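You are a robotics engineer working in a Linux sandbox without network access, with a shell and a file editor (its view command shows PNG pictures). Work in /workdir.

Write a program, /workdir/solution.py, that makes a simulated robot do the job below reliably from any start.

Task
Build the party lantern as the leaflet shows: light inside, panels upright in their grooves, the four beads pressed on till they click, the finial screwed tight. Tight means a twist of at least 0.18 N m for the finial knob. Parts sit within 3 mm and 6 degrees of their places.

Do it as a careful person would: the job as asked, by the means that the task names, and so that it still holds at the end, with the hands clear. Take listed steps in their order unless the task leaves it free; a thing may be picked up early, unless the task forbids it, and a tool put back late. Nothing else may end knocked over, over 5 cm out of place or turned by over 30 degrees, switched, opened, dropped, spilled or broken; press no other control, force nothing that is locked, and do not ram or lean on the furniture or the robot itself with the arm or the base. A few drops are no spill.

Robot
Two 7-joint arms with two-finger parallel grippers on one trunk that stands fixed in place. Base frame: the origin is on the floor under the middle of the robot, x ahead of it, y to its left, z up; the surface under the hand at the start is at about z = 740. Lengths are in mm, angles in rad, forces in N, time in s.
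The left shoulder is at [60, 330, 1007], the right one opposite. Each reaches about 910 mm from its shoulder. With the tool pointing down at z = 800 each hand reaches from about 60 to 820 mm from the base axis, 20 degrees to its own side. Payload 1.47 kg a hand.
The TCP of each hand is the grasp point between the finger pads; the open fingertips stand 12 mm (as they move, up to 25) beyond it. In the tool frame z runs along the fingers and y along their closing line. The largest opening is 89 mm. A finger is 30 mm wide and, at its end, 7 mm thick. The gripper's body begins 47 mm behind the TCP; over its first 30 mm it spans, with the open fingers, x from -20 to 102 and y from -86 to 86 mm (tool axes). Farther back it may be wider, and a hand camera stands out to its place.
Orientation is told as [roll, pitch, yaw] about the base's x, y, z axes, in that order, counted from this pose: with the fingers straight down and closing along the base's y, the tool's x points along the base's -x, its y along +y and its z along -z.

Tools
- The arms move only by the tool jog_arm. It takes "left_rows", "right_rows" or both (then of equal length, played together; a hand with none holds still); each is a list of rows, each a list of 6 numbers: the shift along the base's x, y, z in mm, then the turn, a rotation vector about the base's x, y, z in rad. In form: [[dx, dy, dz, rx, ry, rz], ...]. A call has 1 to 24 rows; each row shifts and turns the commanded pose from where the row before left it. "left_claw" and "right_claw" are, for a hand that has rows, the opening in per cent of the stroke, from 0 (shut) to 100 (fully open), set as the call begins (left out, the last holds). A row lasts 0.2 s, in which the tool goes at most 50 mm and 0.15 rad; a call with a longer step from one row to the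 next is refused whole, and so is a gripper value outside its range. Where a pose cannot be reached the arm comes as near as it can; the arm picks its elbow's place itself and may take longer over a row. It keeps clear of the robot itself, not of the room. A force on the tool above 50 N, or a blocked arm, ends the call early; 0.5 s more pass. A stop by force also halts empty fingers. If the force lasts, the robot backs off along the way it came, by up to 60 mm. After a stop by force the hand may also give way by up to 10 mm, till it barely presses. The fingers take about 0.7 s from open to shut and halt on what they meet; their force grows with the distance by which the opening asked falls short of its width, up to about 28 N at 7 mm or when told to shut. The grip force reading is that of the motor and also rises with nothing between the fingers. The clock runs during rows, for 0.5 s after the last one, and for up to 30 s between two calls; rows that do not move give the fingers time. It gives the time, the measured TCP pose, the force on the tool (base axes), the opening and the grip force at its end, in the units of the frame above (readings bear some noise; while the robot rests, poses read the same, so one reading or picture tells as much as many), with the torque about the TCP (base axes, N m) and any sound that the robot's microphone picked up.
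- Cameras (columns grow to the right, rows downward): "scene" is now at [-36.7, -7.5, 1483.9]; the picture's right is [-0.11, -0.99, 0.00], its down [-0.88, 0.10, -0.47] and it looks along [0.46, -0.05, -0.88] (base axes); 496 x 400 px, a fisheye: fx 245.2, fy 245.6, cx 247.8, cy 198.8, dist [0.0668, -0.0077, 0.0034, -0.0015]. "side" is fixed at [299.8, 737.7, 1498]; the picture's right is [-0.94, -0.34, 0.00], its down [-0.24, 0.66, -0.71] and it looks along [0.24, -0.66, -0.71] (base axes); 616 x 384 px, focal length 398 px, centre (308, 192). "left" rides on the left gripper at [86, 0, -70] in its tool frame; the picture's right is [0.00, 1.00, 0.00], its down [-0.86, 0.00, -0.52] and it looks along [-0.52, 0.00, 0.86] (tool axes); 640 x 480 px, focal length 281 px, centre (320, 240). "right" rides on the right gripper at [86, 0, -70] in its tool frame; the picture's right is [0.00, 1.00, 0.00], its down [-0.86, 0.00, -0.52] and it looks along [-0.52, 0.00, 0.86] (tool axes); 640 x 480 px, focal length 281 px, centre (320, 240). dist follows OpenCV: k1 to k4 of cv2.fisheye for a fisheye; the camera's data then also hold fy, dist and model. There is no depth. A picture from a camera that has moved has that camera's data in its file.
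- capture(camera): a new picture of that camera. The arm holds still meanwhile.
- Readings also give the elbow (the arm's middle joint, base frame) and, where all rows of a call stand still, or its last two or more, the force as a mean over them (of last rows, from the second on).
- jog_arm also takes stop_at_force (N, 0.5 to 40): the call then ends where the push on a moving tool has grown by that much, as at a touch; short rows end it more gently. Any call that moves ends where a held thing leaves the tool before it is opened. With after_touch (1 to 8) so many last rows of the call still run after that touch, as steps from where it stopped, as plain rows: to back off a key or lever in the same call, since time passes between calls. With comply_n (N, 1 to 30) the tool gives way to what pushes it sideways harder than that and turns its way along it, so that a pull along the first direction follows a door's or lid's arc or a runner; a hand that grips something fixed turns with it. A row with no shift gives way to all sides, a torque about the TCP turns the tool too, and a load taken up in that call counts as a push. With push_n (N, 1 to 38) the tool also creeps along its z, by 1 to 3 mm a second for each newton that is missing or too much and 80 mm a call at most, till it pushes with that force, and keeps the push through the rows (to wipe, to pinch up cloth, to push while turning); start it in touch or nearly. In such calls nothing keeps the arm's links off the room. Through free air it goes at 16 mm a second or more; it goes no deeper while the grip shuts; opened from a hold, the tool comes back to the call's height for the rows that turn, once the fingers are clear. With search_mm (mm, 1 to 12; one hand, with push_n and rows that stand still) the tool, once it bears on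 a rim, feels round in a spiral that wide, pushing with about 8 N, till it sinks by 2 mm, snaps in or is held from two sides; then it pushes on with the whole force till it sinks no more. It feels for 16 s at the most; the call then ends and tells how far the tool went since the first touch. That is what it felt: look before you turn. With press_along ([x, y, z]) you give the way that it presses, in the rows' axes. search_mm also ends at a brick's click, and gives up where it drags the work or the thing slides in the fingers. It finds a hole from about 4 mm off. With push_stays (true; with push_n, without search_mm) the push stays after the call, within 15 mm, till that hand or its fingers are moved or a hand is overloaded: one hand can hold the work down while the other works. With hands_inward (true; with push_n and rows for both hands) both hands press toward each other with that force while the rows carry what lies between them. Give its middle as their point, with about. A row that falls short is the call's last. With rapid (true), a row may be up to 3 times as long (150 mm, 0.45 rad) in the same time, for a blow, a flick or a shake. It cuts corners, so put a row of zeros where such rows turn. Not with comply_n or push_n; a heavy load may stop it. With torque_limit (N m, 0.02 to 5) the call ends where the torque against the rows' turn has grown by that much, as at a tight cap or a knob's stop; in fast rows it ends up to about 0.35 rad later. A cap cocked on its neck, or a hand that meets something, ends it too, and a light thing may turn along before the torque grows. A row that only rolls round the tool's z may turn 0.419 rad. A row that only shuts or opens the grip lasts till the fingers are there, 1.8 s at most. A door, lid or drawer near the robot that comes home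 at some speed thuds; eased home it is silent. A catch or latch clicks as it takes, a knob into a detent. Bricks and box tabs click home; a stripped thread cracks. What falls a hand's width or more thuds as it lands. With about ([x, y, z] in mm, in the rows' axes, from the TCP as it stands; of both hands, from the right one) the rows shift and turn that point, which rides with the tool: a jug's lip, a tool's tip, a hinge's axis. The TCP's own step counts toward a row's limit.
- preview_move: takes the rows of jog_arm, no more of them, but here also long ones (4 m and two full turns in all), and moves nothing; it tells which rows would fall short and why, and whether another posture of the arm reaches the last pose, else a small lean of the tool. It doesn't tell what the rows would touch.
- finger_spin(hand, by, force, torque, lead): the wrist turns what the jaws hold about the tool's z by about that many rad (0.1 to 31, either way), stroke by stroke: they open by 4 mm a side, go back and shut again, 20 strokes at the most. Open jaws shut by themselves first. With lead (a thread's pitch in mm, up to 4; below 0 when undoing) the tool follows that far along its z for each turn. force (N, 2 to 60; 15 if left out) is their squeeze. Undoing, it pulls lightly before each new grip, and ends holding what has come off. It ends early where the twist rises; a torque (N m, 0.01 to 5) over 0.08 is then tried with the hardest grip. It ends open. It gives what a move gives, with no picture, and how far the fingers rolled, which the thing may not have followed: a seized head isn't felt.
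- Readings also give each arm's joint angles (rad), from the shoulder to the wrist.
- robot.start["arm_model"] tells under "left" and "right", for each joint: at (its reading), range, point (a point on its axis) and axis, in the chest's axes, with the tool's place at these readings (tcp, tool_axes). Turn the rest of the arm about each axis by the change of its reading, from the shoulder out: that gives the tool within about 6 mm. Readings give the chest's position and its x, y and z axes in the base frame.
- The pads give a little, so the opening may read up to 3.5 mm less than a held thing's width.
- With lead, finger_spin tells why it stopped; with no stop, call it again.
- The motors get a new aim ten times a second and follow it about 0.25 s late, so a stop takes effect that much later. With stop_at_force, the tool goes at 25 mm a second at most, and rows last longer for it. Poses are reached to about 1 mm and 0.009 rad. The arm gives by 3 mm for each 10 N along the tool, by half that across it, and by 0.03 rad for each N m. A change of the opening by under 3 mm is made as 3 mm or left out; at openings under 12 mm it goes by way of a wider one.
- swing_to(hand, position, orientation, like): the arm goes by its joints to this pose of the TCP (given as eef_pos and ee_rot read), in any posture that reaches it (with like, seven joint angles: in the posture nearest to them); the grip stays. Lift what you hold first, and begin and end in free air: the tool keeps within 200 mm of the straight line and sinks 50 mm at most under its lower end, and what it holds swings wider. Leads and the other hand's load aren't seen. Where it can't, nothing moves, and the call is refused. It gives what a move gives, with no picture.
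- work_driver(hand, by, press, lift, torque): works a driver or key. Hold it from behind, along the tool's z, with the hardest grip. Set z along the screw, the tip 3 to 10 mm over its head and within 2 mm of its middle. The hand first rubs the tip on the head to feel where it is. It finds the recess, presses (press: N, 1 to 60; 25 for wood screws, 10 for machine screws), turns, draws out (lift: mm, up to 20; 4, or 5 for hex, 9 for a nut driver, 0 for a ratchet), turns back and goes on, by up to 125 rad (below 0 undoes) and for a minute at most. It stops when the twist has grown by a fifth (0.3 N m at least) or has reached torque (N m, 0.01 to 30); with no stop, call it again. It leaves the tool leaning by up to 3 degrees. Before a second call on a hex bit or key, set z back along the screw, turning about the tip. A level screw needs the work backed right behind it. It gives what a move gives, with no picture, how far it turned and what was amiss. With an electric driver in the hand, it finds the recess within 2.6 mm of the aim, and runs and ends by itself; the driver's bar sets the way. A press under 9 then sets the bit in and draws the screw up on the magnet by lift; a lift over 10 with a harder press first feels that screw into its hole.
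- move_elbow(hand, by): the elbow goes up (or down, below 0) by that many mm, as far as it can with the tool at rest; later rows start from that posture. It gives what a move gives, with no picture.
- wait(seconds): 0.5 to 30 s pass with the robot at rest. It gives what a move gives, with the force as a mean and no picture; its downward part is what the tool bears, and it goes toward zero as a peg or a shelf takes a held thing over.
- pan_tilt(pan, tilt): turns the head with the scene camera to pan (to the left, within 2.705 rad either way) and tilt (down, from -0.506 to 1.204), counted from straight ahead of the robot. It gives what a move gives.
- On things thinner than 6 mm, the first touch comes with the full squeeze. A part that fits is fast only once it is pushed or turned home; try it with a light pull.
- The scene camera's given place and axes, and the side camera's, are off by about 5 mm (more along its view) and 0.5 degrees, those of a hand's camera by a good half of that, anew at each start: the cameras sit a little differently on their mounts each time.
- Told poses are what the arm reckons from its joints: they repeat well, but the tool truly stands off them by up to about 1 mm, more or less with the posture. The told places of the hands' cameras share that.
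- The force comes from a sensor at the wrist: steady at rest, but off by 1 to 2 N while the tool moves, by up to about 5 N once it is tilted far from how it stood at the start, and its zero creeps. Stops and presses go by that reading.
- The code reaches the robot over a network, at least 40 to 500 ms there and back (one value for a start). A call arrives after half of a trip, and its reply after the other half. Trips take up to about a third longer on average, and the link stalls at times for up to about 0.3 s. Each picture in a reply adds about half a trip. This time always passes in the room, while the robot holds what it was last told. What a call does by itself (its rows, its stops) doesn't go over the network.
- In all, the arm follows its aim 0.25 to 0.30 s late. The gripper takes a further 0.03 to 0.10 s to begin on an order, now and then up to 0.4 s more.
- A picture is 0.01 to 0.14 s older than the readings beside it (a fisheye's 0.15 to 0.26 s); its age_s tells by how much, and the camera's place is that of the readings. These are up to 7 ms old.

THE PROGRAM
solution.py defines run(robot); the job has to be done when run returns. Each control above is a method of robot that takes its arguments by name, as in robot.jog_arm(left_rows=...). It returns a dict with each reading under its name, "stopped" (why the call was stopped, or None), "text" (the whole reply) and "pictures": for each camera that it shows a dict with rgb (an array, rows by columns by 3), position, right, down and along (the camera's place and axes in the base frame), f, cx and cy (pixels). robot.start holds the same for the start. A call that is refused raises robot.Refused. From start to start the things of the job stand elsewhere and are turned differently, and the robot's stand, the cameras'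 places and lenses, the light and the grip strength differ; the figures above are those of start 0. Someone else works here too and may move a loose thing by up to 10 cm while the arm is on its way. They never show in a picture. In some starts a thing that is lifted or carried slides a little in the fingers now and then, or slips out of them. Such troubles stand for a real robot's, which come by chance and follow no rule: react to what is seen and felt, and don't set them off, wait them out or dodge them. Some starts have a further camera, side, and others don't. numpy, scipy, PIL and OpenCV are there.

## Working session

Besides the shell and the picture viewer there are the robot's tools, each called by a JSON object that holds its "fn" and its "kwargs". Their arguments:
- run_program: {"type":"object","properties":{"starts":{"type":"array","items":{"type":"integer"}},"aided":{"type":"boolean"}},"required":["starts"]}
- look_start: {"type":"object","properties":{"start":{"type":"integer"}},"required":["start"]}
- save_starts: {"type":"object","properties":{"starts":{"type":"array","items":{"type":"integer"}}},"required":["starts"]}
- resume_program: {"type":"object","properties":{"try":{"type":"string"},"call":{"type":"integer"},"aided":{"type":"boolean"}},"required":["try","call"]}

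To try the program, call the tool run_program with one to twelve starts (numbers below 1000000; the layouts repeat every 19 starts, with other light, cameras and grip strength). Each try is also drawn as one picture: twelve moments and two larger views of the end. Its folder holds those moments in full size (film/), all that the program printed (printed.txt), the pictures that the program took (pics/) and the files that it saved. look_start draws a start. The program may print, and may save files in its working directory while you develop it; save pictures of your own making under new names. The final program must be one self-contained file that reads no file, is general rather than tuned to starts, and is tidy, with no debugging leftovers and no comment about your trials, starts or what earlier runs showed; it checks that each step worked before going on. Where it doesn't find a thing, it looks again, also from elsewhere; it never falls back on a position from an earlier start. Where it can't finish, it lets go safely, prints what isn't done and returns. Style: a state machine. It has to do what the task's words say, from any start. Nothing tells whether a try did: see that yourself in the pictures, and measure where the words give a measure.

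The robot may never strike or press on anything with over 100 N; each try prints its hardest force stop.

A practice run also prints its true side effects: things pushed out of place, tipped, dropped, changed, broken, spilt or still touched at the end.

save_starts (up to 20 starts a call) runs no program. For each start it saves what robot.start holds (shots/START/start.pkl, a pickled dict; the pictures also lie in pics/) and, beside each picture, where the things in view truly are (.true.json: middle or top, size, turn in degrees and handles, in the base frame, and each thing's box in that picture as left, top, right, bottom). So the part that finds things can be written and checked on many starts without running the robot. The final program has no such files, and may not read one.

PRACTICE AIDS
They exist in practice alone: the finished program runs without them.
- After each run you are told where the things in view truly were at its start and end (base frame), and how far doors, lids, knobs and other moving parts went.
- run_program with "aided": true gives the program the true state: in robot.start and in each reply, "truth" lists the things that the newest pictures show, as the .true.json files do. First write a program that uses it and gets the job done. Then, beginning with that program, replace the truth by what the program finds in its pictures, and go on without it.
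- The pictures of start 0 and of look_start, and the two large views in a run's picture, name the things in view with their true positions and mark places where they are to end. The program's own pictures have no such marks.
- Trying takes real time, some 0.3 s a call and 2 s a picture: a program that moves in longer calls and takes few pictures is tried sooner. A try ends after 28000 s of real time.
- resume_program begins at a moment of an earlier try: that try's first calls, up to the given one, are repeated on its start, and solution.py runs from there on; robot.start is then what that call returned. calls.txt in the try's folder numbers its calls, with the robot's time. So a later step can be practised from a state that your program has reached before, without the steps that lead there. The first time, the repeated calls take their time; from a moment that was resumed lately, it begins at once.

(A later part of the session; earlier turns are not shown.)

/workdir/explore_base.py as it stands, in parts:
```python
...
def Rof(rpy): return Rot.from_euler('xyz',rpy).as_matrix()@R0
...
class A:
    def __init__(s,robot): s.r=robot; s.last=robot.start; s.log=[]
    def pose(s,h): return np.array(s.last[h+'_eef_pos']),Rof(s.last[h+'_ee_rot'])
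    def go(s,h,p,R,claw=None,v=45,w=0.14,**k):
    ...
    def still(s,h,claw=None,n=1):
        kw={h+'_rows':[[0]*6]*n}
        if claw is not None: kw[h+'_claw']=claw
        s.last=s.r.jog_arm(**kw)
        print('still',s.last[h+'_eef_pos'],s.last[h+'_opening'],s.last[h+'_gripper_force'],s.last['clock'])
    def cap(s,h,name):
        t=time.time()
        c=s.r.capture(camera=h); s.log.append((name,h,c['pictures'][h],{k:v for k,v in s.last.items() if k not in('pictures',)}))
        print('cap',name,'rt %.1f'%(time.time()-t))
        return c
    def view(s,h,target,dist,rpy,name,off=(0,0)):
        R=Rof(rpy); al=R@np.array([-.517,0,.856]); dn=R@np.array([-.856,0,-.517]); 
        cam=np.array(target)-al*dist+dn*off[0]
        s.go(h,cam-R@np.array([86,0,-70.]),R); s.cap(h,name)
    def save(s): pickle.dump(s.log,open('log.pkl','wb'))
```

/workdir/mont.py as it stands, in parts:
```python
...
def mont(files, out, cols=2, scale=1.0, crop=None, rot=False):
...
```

View /workdir/v/a.png

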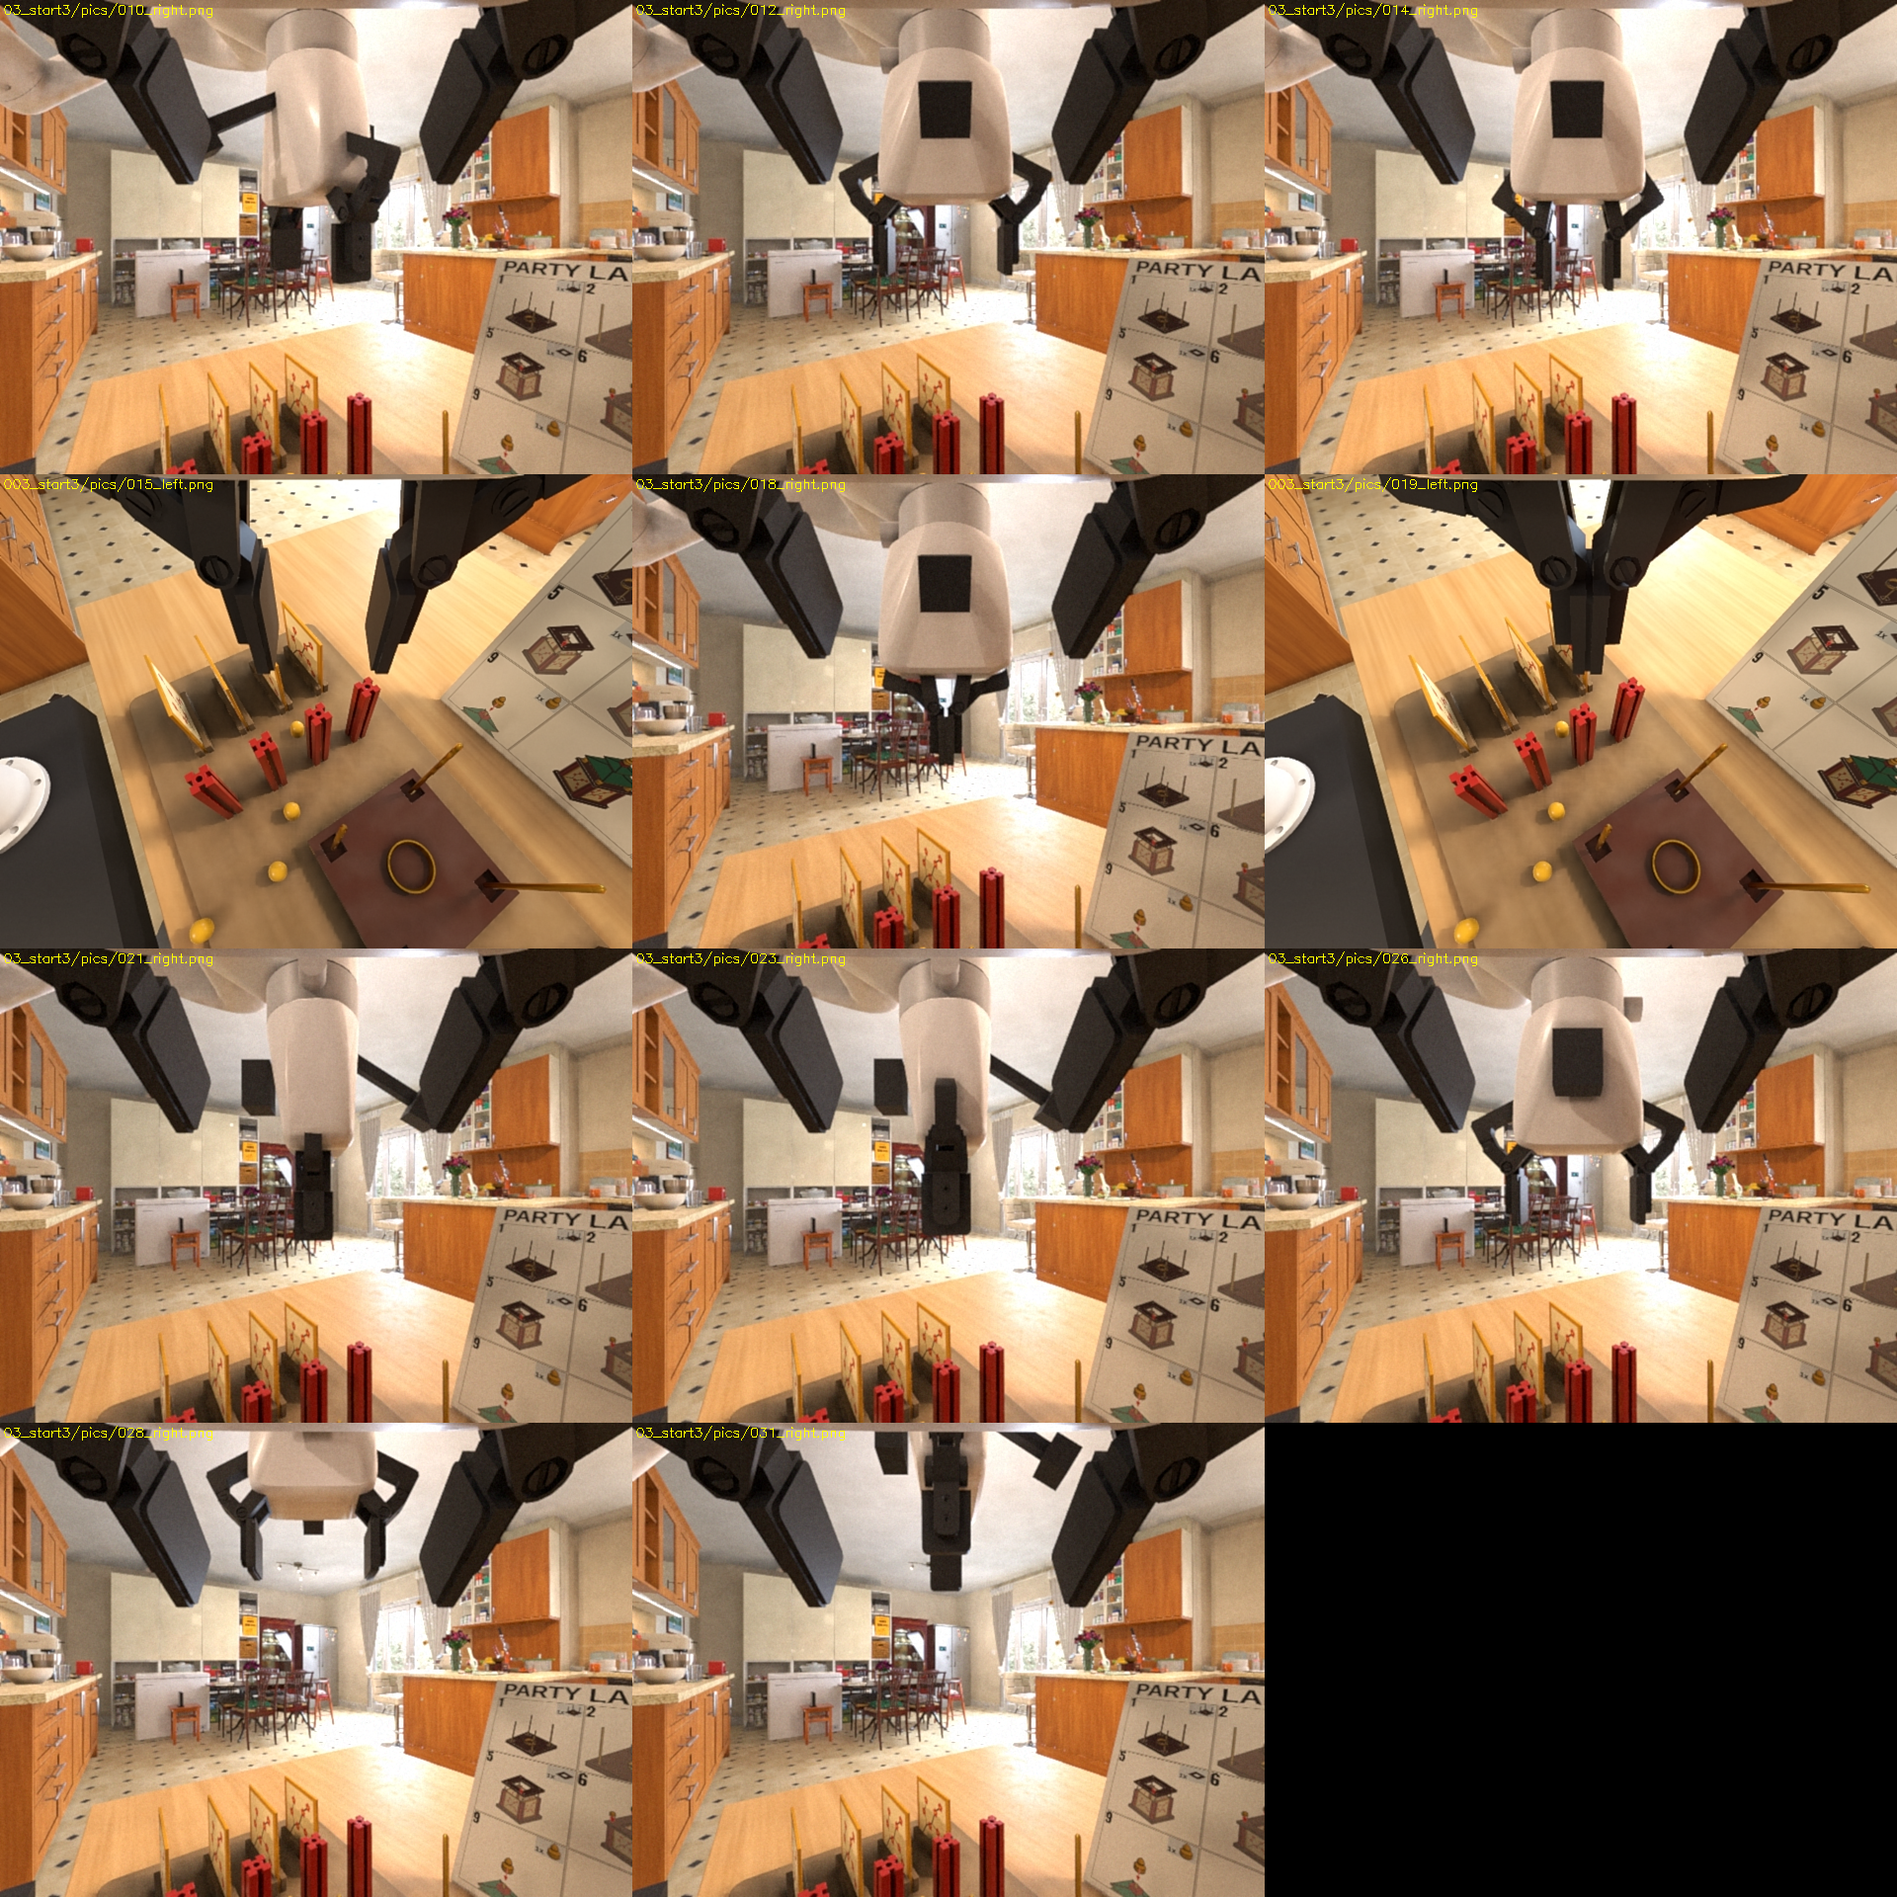

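```bash
cd /workdir; python3 - <<'EOF'
import pickle,numpy as np
from scipy.spatial.transform import Rotation as Rot
np.set_printoptions(suppress=True,linewidth=200)
R0=np.diag([-1.,1.,-1.])
L=pickle.load(open('runs/003_start3/log.pkl','rb'))
for n,h,p,d in L:
    R=Rot.from_euler('xyz',d[h+'_ee_rot']).as_matrix()@R0
    print(n,h,np.round(R.T@(p['position']-d[h+'_eef_pos']),2),np.round(R.T@p['along'],4),np.round(R.T@p['right'],4),d[h+'_ee_rot'])
# rectify onto planes of the left tool
import cv2
outs=[]
for i,ax in ((6,0),(7,0),(1,1),(2,1),(4,1),(8,1)):
    n,h,p,d=L[i]
    R=Rot.from_euler('xyz',d['left_ee_rot']).as_matrix()@R0; t=np.array(d['left_eef_pos'])
    s=2.4
    u,v=np.meshgrid(np.arange(-125*s,125*s)/s,np.arange(-200*s,40*s)/s)
    P=np.zeros(u.shape+(3,)); P[...,ax]=u; P[...,2]=v
    W=P@R.T+t-p['position']; z=W@p['along']
    im=cv2.remap(p['rgb'],(320+281*(W@p['right'])/z).astype('f4'),(240+281*(W@p['down'])/z).astype('f4'),cv2.INTER_CUBIC)
    im=(255*(im/255.)**0.6).astype('u1')
    for k in range(-120,121,20): cv2.line(im,(int((k+125)*s),0),(int((k+125)*s),999),(0,200,255),1); cv2.putText(im,str(k),(int((k+125)*s),570),0,.4,(255,0,0))
    for k in range(-200,41,20): cv2.line(im,(0,int((k+200)*s)),(999,int((k+200)*s)),(0,200,255),1); cv2.putText(im,str(k),(0,int((k+200)*s)),0,.4,(255,0,0))
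    outs.append(im)
from mont import mont
mont(outs,'v/a.png',3)
EOF
```

```text
hand right [ 86.54  -0.65 -70.69] [-0.5184 -0.0004  0.8551] [0.0001 1.     0.0005] [0.009, -1.03, 0.988]
back right [ 86.5   -0.38 -70.62] [-0.5186 -0.0024  0.855 ] [-0.0007  1.      0.0022] [0.009, -1.03, 0.99]
back45 right [ 86.5   -0.38 -70.62] [-0.5186 -0.0024  0.8549] [-0.0007  1.      0.0023] [0.009, -1.03, 0.99]
own45 left [ 86.61  -0.66 -70.2 ] [-0.5189 -0.0007  0.8549] [-0.0008  1.      0.0002] [-0.001, 0.0, 1.0]
back0 right [ 86.5   -0.38 -70.62] [-0.5186 -0.0024  0.8549] [-0.0007  1.      0.0023] [0.009, -1.03, 0.99]
own0 left [ 86.61  -0.66 -70.2 ] [-0.5189 -0.0007  0.8549] [-0.0009  1.      0.0002] [-0.001, 0.0, 1.0]
side0 right [ 86.54  -0.33 -70.5 ] [-0.5186 -0.0024  0.8549] [-0.0007  1.      0.0023] [0.009, -1.03, 0.99]
side100 right [ 86.58  -0.38 -70.57] [-0.5186 -0.0024  0.855 ] [-0.0007  1.      0.0023] [0.009, -1.03, 0.99]
front100 right [ 86.58  -0.59 -70.57] [-0.5186 -0.0004  0.855 ] [0.0003 1.     0.0005] [0.009, -1.03, 0.988]
front100 right [ 86.58  -0.45 -70.57] [-0.5186 -0.0015  0.855 ] [-0.0007  1.      0.0013] [0.008, -1.03, 0.99]
side100 right [ 86.54  -0.54 -70.5 ] [-0.5186 -0.0004  0.855 ] [0.0003 1.     0.0006] [0.009, -1.03, 0.988]
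```

View /workdir/v/a.png

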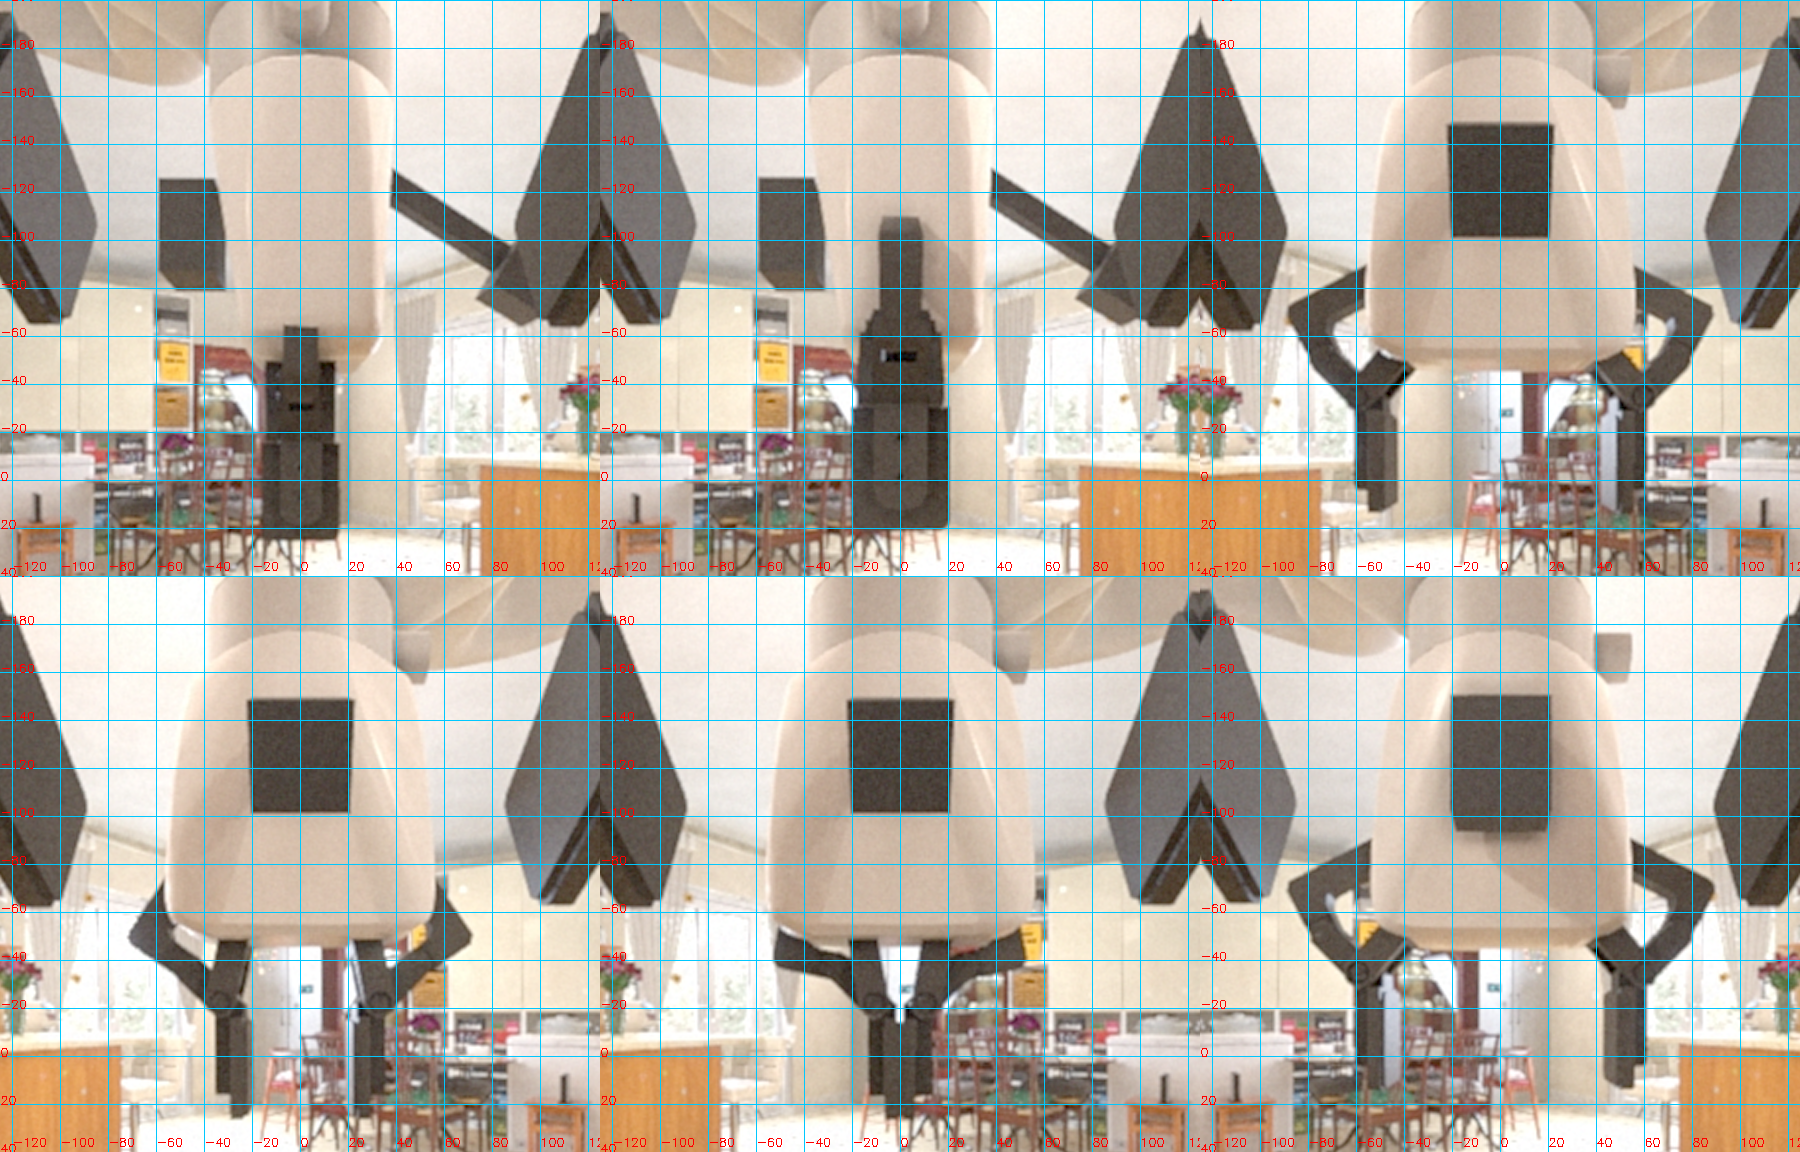

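```bash
cd /workdir; cp explore_base.py solution.py; cat >> solution.py <<'EOF'
def run(robot):
    print('t0',time.time())
    a=A(robot)
    T={}
    for t in robot.start['truth']: T.setdefault(t['name'],[]).append(np.array(t['centre']))
    B=T['lantern base'][0]; B[2]=790
    a.cap('left','start'); a.cap('right','start')
    a.go('right',[350,-380,1080],Rof([0,0,-0.3]))
    for rpy,d in (([0,0,0],270),([0,0.4,0],260),([0,0.2,1.57],260),([0,0.1,4.0-2*math.pi],260)):
        if rpy[2]<0: a.go('left',a.pose('left')[0]+[0,0,30],Rof([0,0,3]))
        a.view('left',B,d,rpy,'base',(20,0))
    a.go('left',a.pose('left')[0]+[0,0,30],Rof([0,0,2]))
    a.go('left',[400,300,1000],Rof([0,0,1]))
    for o in (70,45,22,5):
        a.still('left',o); a.cap('left','own%d'%o)
    def raw(rows,**k):
        p0,R0_=a.pose('left'); t=a.last['clock']
        a.last=robot.jog_arm(left_rows=rows,**k); p1,R1=a.pose('left')
        print('raw',np.round(np.sum(rows,0),3),'moved',np.round(p1-p0,2),np.round(Rot.from_matrix(R1@R0_.T).as_rotvec(),3),'at',p1,a.last['left_ee_rot'],'dt %.1f'%(a.last['clock']-t),a.last['left_wrist_force'],a.last['stopped'])
    raw([[0]*6]); raw([[0.5,0,0,0,0,0]]); raw([[0.5,0,0,0,0,0]]); raw([[-.5,0,0,0,0,0]]); raw([[0,.3,0,0,0,0]]); raw([[0,.3,0,0,0,0]]);raw([[0,-.6,0,0,0,0]]); raw([[0,0,0,0.004,0,0]]); raw([[0,0,0,-0.004,0,0]])
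    raw([[0,0,-20,0,0,0]]*3); raw([[0]*6]); raw([[0,0,20,0,0,0]]*3); raw([[0]*6]); raw([[50,0,0,0,0,0]]*3); raw([[0]*6]); raw([[-50,0,0,0,0,0]]*3+[[0]*6]);raw([[0]*6])
    raw([[0,0,-5,0,0,0]]*4,stop_at_force=5); raw([[0,0,5,0,0,0]]*4); raw([[0,0,0,0,0,.4]]*3); raw([[0,0,0,0,0,-.4]]*3);
    a.go('left',[350,380,1080],Rof([0,0,0.5]))
    for rpy,d in (([0,0,0],270),([0,0.4,0],260),([0,0.2,-1.57],260),([0,0.1,-4.0+2*math.pi],260)):
        if rpy[2]>0: a.go('right',a.pose('right')[0]+[0,0,30],Rof([0,0,-3]))
        a.view('right',B,d,rpy,'base',(20,0))
    a.save()
    print('t1',time.time())
EOF
```

```text
(no output)
```

{"fn": "run_program", "kwargs": {"starts": [2,4,16], "aided": true}}

```text
start 2: the program ran to its end; ended at 79 s after 53 calls; force stops 0; side effects: none; picture: runs/004_start2/film.png
truly, at the start (base frame, mm): lantern base middle [450.0, 51.0, 822.0], turned 179.0 degrees; battery light middle [359.0, -343.0, 769.0], turned -137.0 degrees; lantern post middle [360.0, 205.0, 804.0], turned -90.0 degrees; lantern post middle [420.0, 205.0, 804.0], turned -90.0 degrees; lantern post middle [480.0, 205.0, 804.0], turned -90.0 degrees; lantern post middle [540.0, 205.0, 804.0], turned -90.0 degrees; blossom panel middle [359.0, 335.0, 799.0], turned -90.0 degrees; blossom panel middle [419.0, 335.0, 799.0], turned -90.0 degrees; blossom panel middle [479.0, 335.0, 799.0], turned -90.0 degrees; blossom panel middle [539.0, 335.0, 799.0], turned -90.0 degrees; top frame middle [528.0, -135.0, 755.0], turned -90.0 degrees; large roof middle [363.0, -145.0, 804.0], turned -90.0 degrees; small roof middle [625.0, -326.0, 760.0], turned 50.0 degrees; corner bead middle [344.0, 257.0, 759.0], turned -161.0 degrees; corner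 bead middle [279.0, 113.0, 750.0], turned 32.0 degrees; corner bead middle [277.0, 189.0, 750.0], turned 100.0 degrees
truly, at the end (base frame, mm): lantern base middle [450.0, 51.0, 822.0], turned 179.0 degrees; battery light middle [359.0, -343.0, 769.0], turned -137.0 degrees; lantern post middle [360.0, 205.0, 804.0], turned -90.0 degrees; lantern post middle [420.0, 205.0, 804.0], turned -90.0 degrees; lantern post middle [480.0, 205.0, 804.0], turned -90.0 degrees; lantern post middle [540.0, 205.0, 804.0], turned -90.0 degrees; blossom panel middle [359.0, 335.0, 799.0], turned -90.0 degrees; blossom panel middle [419.0, 335.0, 799.0], turned -90.0 degrees; blossom panel middle [479.0, 335.0, 799.0], turned -90.0 degrees; blossom panel middle [539.0, 335.0, 799.0], turned -90.0 degrees; top frame middle [528.0, -135.0, 755.0], turned -90.0 degrees; large roof middle [363.0, -145.0, 804.0], turned -90.0 degrees; small roof middle [625.0, -326.0, 760.0], turned 50.0 degrees; corner bead middle [344.0, 257.0, 759.0], turned -161.0 degrees; corner bead middle [279.0, 113.0, 750.0], turned 32.0 degrees; corner bead middle [277.0, 189.0, 750.0], turned 100.0 degrees
0] moved [ 0.  -0.2  0.3] [-0.001 -0.002 -0.   ] at [399.4 299.6 939.7] [0.0, -0.007, 1.002] dt 1.1 [0.1, -0.1, 0.0] None
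raw [ 0  0 60  0  0  0] moved [ 1.4  0.3 59.3] [0.001 0.002 0.   ] at [400.8 299.9 999. ] [0.002, -0.007, 1.002] dt 2.3 [0.3, 0.2, 0.2] None
raw [0 0 0 0 0 0] moved [0. 0. 0.] [-0.001 -0.002 -0.   ] at [400.8 299.9 999. ] [0.0, -0.007, 1.002] dt 1.0 [0.1, 0.4, 0.1] None
raw [150   0   0   0   0   0] moved [150.5   0.8   0.4] [-0.008  0.008 -0.002] at [551.3 300.7 999.4] [0.002, 0.004, 1.0] dt 1.5 [-0.1, -0.1, 0.6] None
raw [0 0 0 0 0 0] moved [-0.1 -0.9 -0.2] [ 0.001 -0.003  0.   ] at [551.2 299.8 999.2] [0.0, 0.002, 1.0] dt 1.1 [-0.2, -0.2, 0.2] None
raw [-150    0    0    0    0    0] moved [-150.3   -0.2    0.5] [-0.001 -0.002  0.   ] at [400.9 299.6 999.7] [-0.002, 0.002, 1.0] dt 1.8 [-0.1, 0.0, 0.1] None
raw [0 0 0 0 0 0] moved [ 0.   0.  -0.1] [ 0.001  0.002 -0.   ] at [400.9 299.6 999.6] [0.0, 0.002, 1.0] dt 1.0 [0.1, 0.0, -0.1] None
raw [  0   0 -20   0   0   0] moved [  0.4   0.4 -20.2] [0.    0.    0.002] at [401.3 300.  979.4] [0.0, 0.002, 1.002] dt 1.7 [0.4, -0.1, 0.1] None
raw [ 0  0 20  0  0  0] moved [-0.4  0.1 20.2] [-0.    -0.002 -0.002] at [400.9 300.1 999.6] [-0.002, 0.001, 1.0] dt 1.7 [-0.1, 0.1, -0.1] None
raw [0.  0.  0.  0.  0.  1.2] moved [0.3 0.1 0. ] [1.000e-03 2.000e-03 1.201e+00] at [401.2 300.2 999.6] [0.0, 0.0, 2.201] dt 1.4 [-0.1, 0.0, 0.0] None
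raw [ 0.   0.   0.   0.   0.  -1.2] moved [-0.2 -0.4 -0.1] [-0.002 -0.002 -1.208] at [401.  299.8 999.5] [-0.002, 0.002, 0.993] dt 1.5 [0.2, 0.0, 0.4] None
go left [ 350  380 1080] err [-0.4  0.8 -0.8] [ 0.005 -0.003  0.008] None 61.8 rt 4.1 [0.585, -0.754, -0.492, 2.262, -0.335, 1.569, -2.423]
go right [413.5  51.  961.5] err [ 0.6 -0.4  0. ] [ 0.004  0.003 -0.004] None 65.7 rt 9.6 [1.342, 0.199, -0.565, 1.848, 0.122, 1.127, -2.405]
cap base rt 3.7
go right [484.6  51.  952.2] err [0.2 0.9 1.6] [0.001 0.    0.005] None 67.8 rt 4.5 [0.932, 0.723, -0.518, 1.107, 0.518, 1.749, -2.681]
cap base rt 2.4
go right [450.   49.3 955.9] err [-0.2 -0.5 -1.2] [ 0.001 -0.    -0.004] None 71.6 rt 8.1 [1.534, 0.246, -0.883, 1.909, 0.417, 0.984, -1.108]
cap base rt 3.4
go right [449.8  48.8 984.7] err [-0.5 -0.1 -0.6] [0.003 0.007 0.003] None 75.2 rt 8.2 [1.691, 0.454, -1.126, 1.677, 0.429, 1.288, 0.335]
go right [459.7  39.7 955.2] err [-0.3  0.9  0.5] [-0.002 -0.002  0.002] None 78.5 rt 7.8 [1.813, 0.667, -1.325, 1.712, 0.569, 1.272, 1.234]
cap base rt 3.4
t1 1798449023.6577506

start 4: the program ran to its end; ended at 74 s after 53 calls; force stops 0; side effects: none; picture: runs/004_start4/film.png
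truly, at the start (base frame, mm): lantern base middle [487.0, 3.0, 822.0], turned 28.0 degrees; battery light middle [459.0, -374.0, 772.0], turned 82.0 degrees; lantern post middle [375.0, 156.0, 804.0], turned -90.0 degrees; lantern post middle [435.0, 156.0, 804.0], turned -90.0 degrees; lantern post middle [495.0, 156.0, 804.0], turned -90.0 degrees; lantern post middle [555.0, 156.0, 804.0], turned -90.0 degrees; blossom panel middle [373.0, 286.0, 799.0], turned -90.0 degrees; blossom panel middle [433.0, 286.0, 799.0], turned -90.0 degrees; blossom panel middle [493.0, 286.0, 799.0], turned -90.0 degrees; blossom panel middle [553.0, 286.0, 799.0], turned -90.0 degrees; top frame middle [544.0, -184.0, 755.0], turned -90.0 degrees; large roof middle [353.0, -220.0, 804.0], turned 85.0 degrees; small roof middle [568.0, -347.0, 762.0], turned 75.0 degrees; corner bead middle [314.0, 19.0, 759.0], turned 106.0 degrees; corner bead middle [315.0, 111.0, 759.0], turned -26.0 degrees; corner bead middle [318.0, 243.0, 759.0], turned -139.0 degrees
truly, at the end (base frame, mm): lantern base middle [487.0, 3.0, 822.0], turned 28.0 degrees; battery light middle [459.0, -374.0, 772.0], turned 82.0 degrees; lantern post middle [375.0, 156.0, 804.0], turned -90.0 degrees; lantern post middle [435.0, 156.0, 804.0], turned -90.0 degrees; lantern post middle [495.0, 156.0, 804.0], turned -90.0 degrees; lantern post middle [555.0, 156.0, 804.0], turned -90.0 degrees; blossom panel middle [373.0, 286.0, 799.0], turned -90.0 degrees; blossom panel middle [433.0, 286.0, 799.0], turned -90.0 degrees; blossom panel middle [493.0, 286.0, 799.0], turned -90.0 degrees; blossom panel middle [553.0, 286.0, 799.0], turned -90.0 degrees; top frame middle [544.0, -184.0, 755.0], turned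 -90.0 degrees; large roof middle [353.0, -220.0, 804.0], turned 85.0 degrees; small roof middle [568.0, -347.0, 762.0], turned 75.0 degrees; corner bead middle [314.0, 19.0, 759.0], turned 106.0 degrees; corner bead middle [315.0, 111.0, 759.0], turned -26.0 degrees; corner bead middle [318.0, 243.0, 759.0], turned -139.0 degrees
9.9 940.3] [0.007, -0.005, 1.003] dt 1.0 [-0.3, -0.4, 0.0] None
raw [ 0  0 60  0  0  0] moved [ 0.6 -0.1 60.2] [-0.001 -0.002  0.001] at [ 400.9  299.8 1000.5] [0.005, -0.005, 1.004] dt 1.4 [-0.3, -0.1, 0.5] None
raw [0 0 0 0 0 0] moved [ 0.  -0.1 -0.1] [0.001 0.002 0.   ] at [ 400.9  299.7 1000.4] [0.007, -0.005, 1.004] dt 1.0 [-0.4, -0.2, 0.1] None
raw [150   0   0   0   0   0] moved [150.3   0.8  -0.4] [-0.008  0.004 -0.   ] at [ 551.2  300.5 1000. ] [0.006, 0.004, 1.004] dt 1.6 [0.2, 0.1, 0.1] None
raw [0 0 0 0 0 0] moved [-0.3 -0.2 -0.2] [-0.001 -0.002  0.   ] at [550.9 300.3 999.8] [0.004, 0.004, 1.004] dt 1.0 [0.0, 0.1, 0.3] None
raw [-150    0    0    0    0    0] moved [-150.2    0.3    0.4] [ 0.005 -0.008 -0.002] at [ 400.7  300.6 1000.2] [0.0, -0.004, 1.002] dt 1.6 [0.4, 0.1, -0.2] None
raw [0 0 0 0 0 0] moved [0.5 0.1 0. ] [-0.001  0.003  0.   ] at [ 401.2  300.7 1000.2] [0.002, -0.002, 1.002] dt 1.0 [-0.2, 0.2, -0.6] None
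raw [  0   0 -20   0   0   0] moved [ -0.7  -0.4 -20.8] [0.001 0.002 0.002] at [400.5 300.3 979.4] [0.004, -0.002, 1.004] dt 1.5 [-0.6, -0.1, 0.1] None
raw [ 0  0 20  0  0  0] moved [ 0.3  0.2 20.6] [-0.001 -0.002 -0.002] at [ 400.8  300.5 1000. ] [0.002, -0.002, 1.002] dt 1.6 [-0.1, -0.1, 0.1] None
raw [0.  0.  0.  0.  0.  1.2] moved [ 0.1 -0.1  0.1] [0.002 0.002 1.202] at [ 400.9  300.4 1000.1] [0.004, -0.004, 2.204] dt 1.3 [0.0, 0.1, 0.3] None
raw [ 0.   0.   0.   0.   0.  -1.2] moved [-0.4  0.2 -0.3] [-1.000e-03 -2.000e-03 -1.206e+00] at [400.5 300.6 999.8] [0.002, -0.003, 0.998] dt 1.3 [-0.3, -0.3, -0.3] None
go left [ 350  380 1080] err [ 0.7 -0.6  0.5] [-0.001  0.002  0.004] None 57.4 rt 4.2 [1.056, -0.983, -0.695, 2.217, -0.571, 1.749, -2.126]
go right [450.5   3.  961.5] err [-0.4 -1.4  0.2] [-0.003  0.005  0.   ] None 60.9 rt 8.4 [0.531, 0.152, 0.183, 1.874, -0.03, 1.124, -2.416]
cap base rt 3.1
go right [521.6   3.  952.2] err [-0.7  1.2 -0.7] [ 0.    -0.002  0.002] None 63.4 rt 5.5 [0.435, 0.693, 0.175, 1.094, 0.106, 1.696, -2.56]
cap base rt 1.7
go right [487.    1.3 955.9] err [ 0.8 -0.2 -0.3] [-0.003  0.003 -0.   ] None 67.6 rt 9.2 [0.572, 0.168, 0.028, 1.904, 0.192, 0.969, -1.072]
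cap base rt 3.7
go right [487.8   1.1 985.6] err [ 0.2 -0.1  0.3] [-0.003 -0.    -0.004] None 71.0 rt 7.6 [0.712, 0.229, -0.061, 1.7, 0.012, 1.213, 0.511]
go right [496.7  -8.3 955.2] err [-0.1 -0.1  0.4] [ 0.    -0.005  0.001] None 74.2 rt 7.6 [0.873, 0.248, -0.222, 1.775, -0.054, 1.115, 1.538]
cap base rt 2.9
t1 1798449004.5578272

start 16: the program ran to its end; ended at 65 s after 53 calls; force stops 0; side effects: none; picture: runs/004_start16/film.png
truly, at the start (base frame, mm): lantern base middle [580.0, 83.0, 822.0], turned -92.0 degrees; battery light middle [397.0, -210.0, 772.0], turned 148.0 degrees; lantern post middle [455.0, 242.0, 804.0], turned -92.0 degrees; lantern post middle [515.0, 240.0, 804.0], turned -92.0 degrees; lantern post middle [575.0, 238.0, 804.0], turned -92.0 degrees; lantern post middle [635.0, 236.0, 804.0], turned -92.0 degrees; blossom panel middle [458.0, 372.0, 799.0], turned -92.0 degrees; blossom panel middle [518.0, 370.0, 799.0], turned -92.0 degrees; blossom panel middle [578.0, 368.0, 799.0], turned -92.0 degrees; blossom panel middle [638.0, 366.0, 799.0], turned -92.0 degrees; top frame middle [612.0, -103.0, 755.0], turned -92.0 degrees; large roof middle [447.0, -108.0, 804.0], turned -92.0 degrees; small roof middle [643.0, -309.0, 761.0], turned 152.0 degrees; corner bead middle [439.0, -13.0, 759.0], turned 122.0 degrees; corner bead middle [398.0, 82.0, 759.0], turned 63.0 degrees; corner bead middle [495.0, 189.0, 759.0], turned -43.0 degrees
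truly, at the end (base frame, mm): lantern base middle [580.0, 83.0, 822.0], turned -92.0 degrees; battery light middle [397.0, -210.0, 772.0], turned 148.0 degrees; lantern post middle [455.0, 242.0, 804.0], turned -92.0 degrees; lantern post middle [515.0, 240.0, 804.0], turned -92.0 degrees; lantern post middle [575.0, 238.0, 804.0], turned -92.0 degrees; lantern post middle [635.0, 236.0, 804.0], turned -92.0 degrees; blossom panel middle [458.0, 372.0, 799.0], turned -92.0 degrees; blossom panel middle [518.0, 370.0, 799.0], turned -92.0 degrees; blossom panel middle [578.0, 368.0, 799.0], turned -92.0 degrees; blossom panel middle [638.0, 366.0, 799.0], turned -92.0 degrees; top frame middle [612.0, -103.0, 755.0], turned -92.0 degrees; large roof middle [447.0, -108.0, 804.0], turned -92.0 degrees; small roof middle [643.0, -309.0, 761.0], turned 152.0 degrees; corner bead middle [439.0, -13.0, 759.0], turned 122.0 degrees; corner bead middle [398.0, 82.0, 759.0], turned 63.0 degrees; corner bead middle [495.0, 189.0, 759.0], turned -43.0 degrees
1.1] [0.005, -0.002, 1.0] dt 0.9 [0.1, -0.2, -0.2] None
raw [ 0  0 60  0  0  0] moved [ 0.   0.2 60.2] [-0.001 -0.003 -0.   ] at [ 400.1  299.2 1001.3] [0.002, -0.003, 1.0] dt 1.2 [-0.3, 0.0, -0.2] None
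raw [0 0 0 0 0 0] moved [-0.4  0.  -0.6] [-0.002  0.001  0.   ] at [ 399.7  299.2 1000.7] [0.002, -0.001, 1.0] dt 0.8 [0.2, 0.2, -0.1] None
raw [150   0   0   0   0   0] moved [ 1.503e+02 -6.000e-01 -1.000e-01] [0.002 0.005 0.   ] at [ 550.   298.6 1000.6] [0.007, 0.0, 1.0] dt 1.2 [-0.1, 0.2, 0.0] None
raw [0 0 0 0 0 0] moved [-0.2  0.4  0.3] [-0.001 -0.005 -0.   ] at [ 549.8  299.  1000.9] [0.002, -0.002, 1.0] dt 0.8 [0.1, 0.4, -0.5] None
raw [-150    0    0    0    0    0] moved [-1.496e+02  1.000e-01 -6.000e-01] [ 0.002 -0.001  0.   ] at [ 400.2  299.1 1000.3] [0.002, -0.004, 1.0] dt 1.4 [0.2, -0.1, 0.0] None
raw [0 0 0 0 0 0] moved [0.1 0.2 0.1] [-0.002  0.001 -0.   ] at [ 400.3  299.3 1000.4] [0.002, -0.002, 1.0] dt 0.8 [0.2, 0.2, -0.1] None
raw [  0   0 -20   0   0   0] moved [  0.1   0.3 -19.9] [0.001 0.001 0.   ] at [400.4 299.6 980.5] [0.003, -0.002, 1.0] dt 1.4 [-0.4, 0.0, -0.2] None
raw [ 0  0 20  0  0  0] moved [-0.3 -0.2 20.6] [-0.001 -0.001 -0.   ] at [ 400.1  299.4 1001.1] [0.002, -0.002, 1.0] dt 1.4 [0.2, 0.2, -0.4] None
raw [0.  0.  0.  0.  0.  1.2] moved [-0.2  0.2 -0.4] [-0.     0.002  1.206] at [ 399.9  299.6 1000.7] [0.004, -0.002, 2.206] dt 1.2 [0.4, 0.0, -0.4] None
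raw [ 0.   0.   0.   0.   0.  -1.2] moved [ 0.1 -0.3  0.1] [ 0.002 -0.004 -1.206] at [ 400.   299.3 1000.8] [0.0, -0.004, 1.0] dt 1.3 [0.2, -0.2, -0.6] None
go left [ 350  380 1080] err [-0.2 -0.1  0.5] [-0.001  0.002 -0.001] None 50.8 rt 4.5 [1.569, -1.377, -0.691, 2.155, -0.824, 2.122, -1.747]
go right [543.5  83.  961.5] err [ 1.6 -0.7  1.6] [0.003 0.003 0.004] None 54.6 rt 9.0 [0.972, 0.641, -0.419, 1.204, 0.257, 1.347, -2.573]
cap base rt 2.5
go right [614.6  83.  952.2] err [-43.2   0.4   6.1] [-0.003 -0.243 -0.003] None 56.5 rt 4.5 [0.744, 0.991, -0.33, 0.569, 0.358, 1.738, -2.562]
cap base rt 1.4
go right [580.   81.3 955.9] err [ 0.2 -0.9 -0.6] [ 0.003 -0.002  0.001] None 59.7 rt 7.4 [1.025, 0.679, -0.628, 1.265, 0.588, 1.241, -1.223]
cap base rt 2.4
go right [580.2  80.4 985.3] err [ 0.   0.7 -1.1] [ 0.001 -0.007  0.005] None 62.7 rt 7.1 [1.054, 0.878, -0.846, 0.897, 0.614, 1.564, 0.283]
go right [589.7  71.7 955.2] err [-0.2 -0.6  0.7] [ 0.006 -0.    -0.005] None 65.0 rt 5.3 [1.168, 0.955, -1.031, 0.988, 0.686, 1.504, 1.236]
cap base rt 2.8
t1 1798448984.7613575
```

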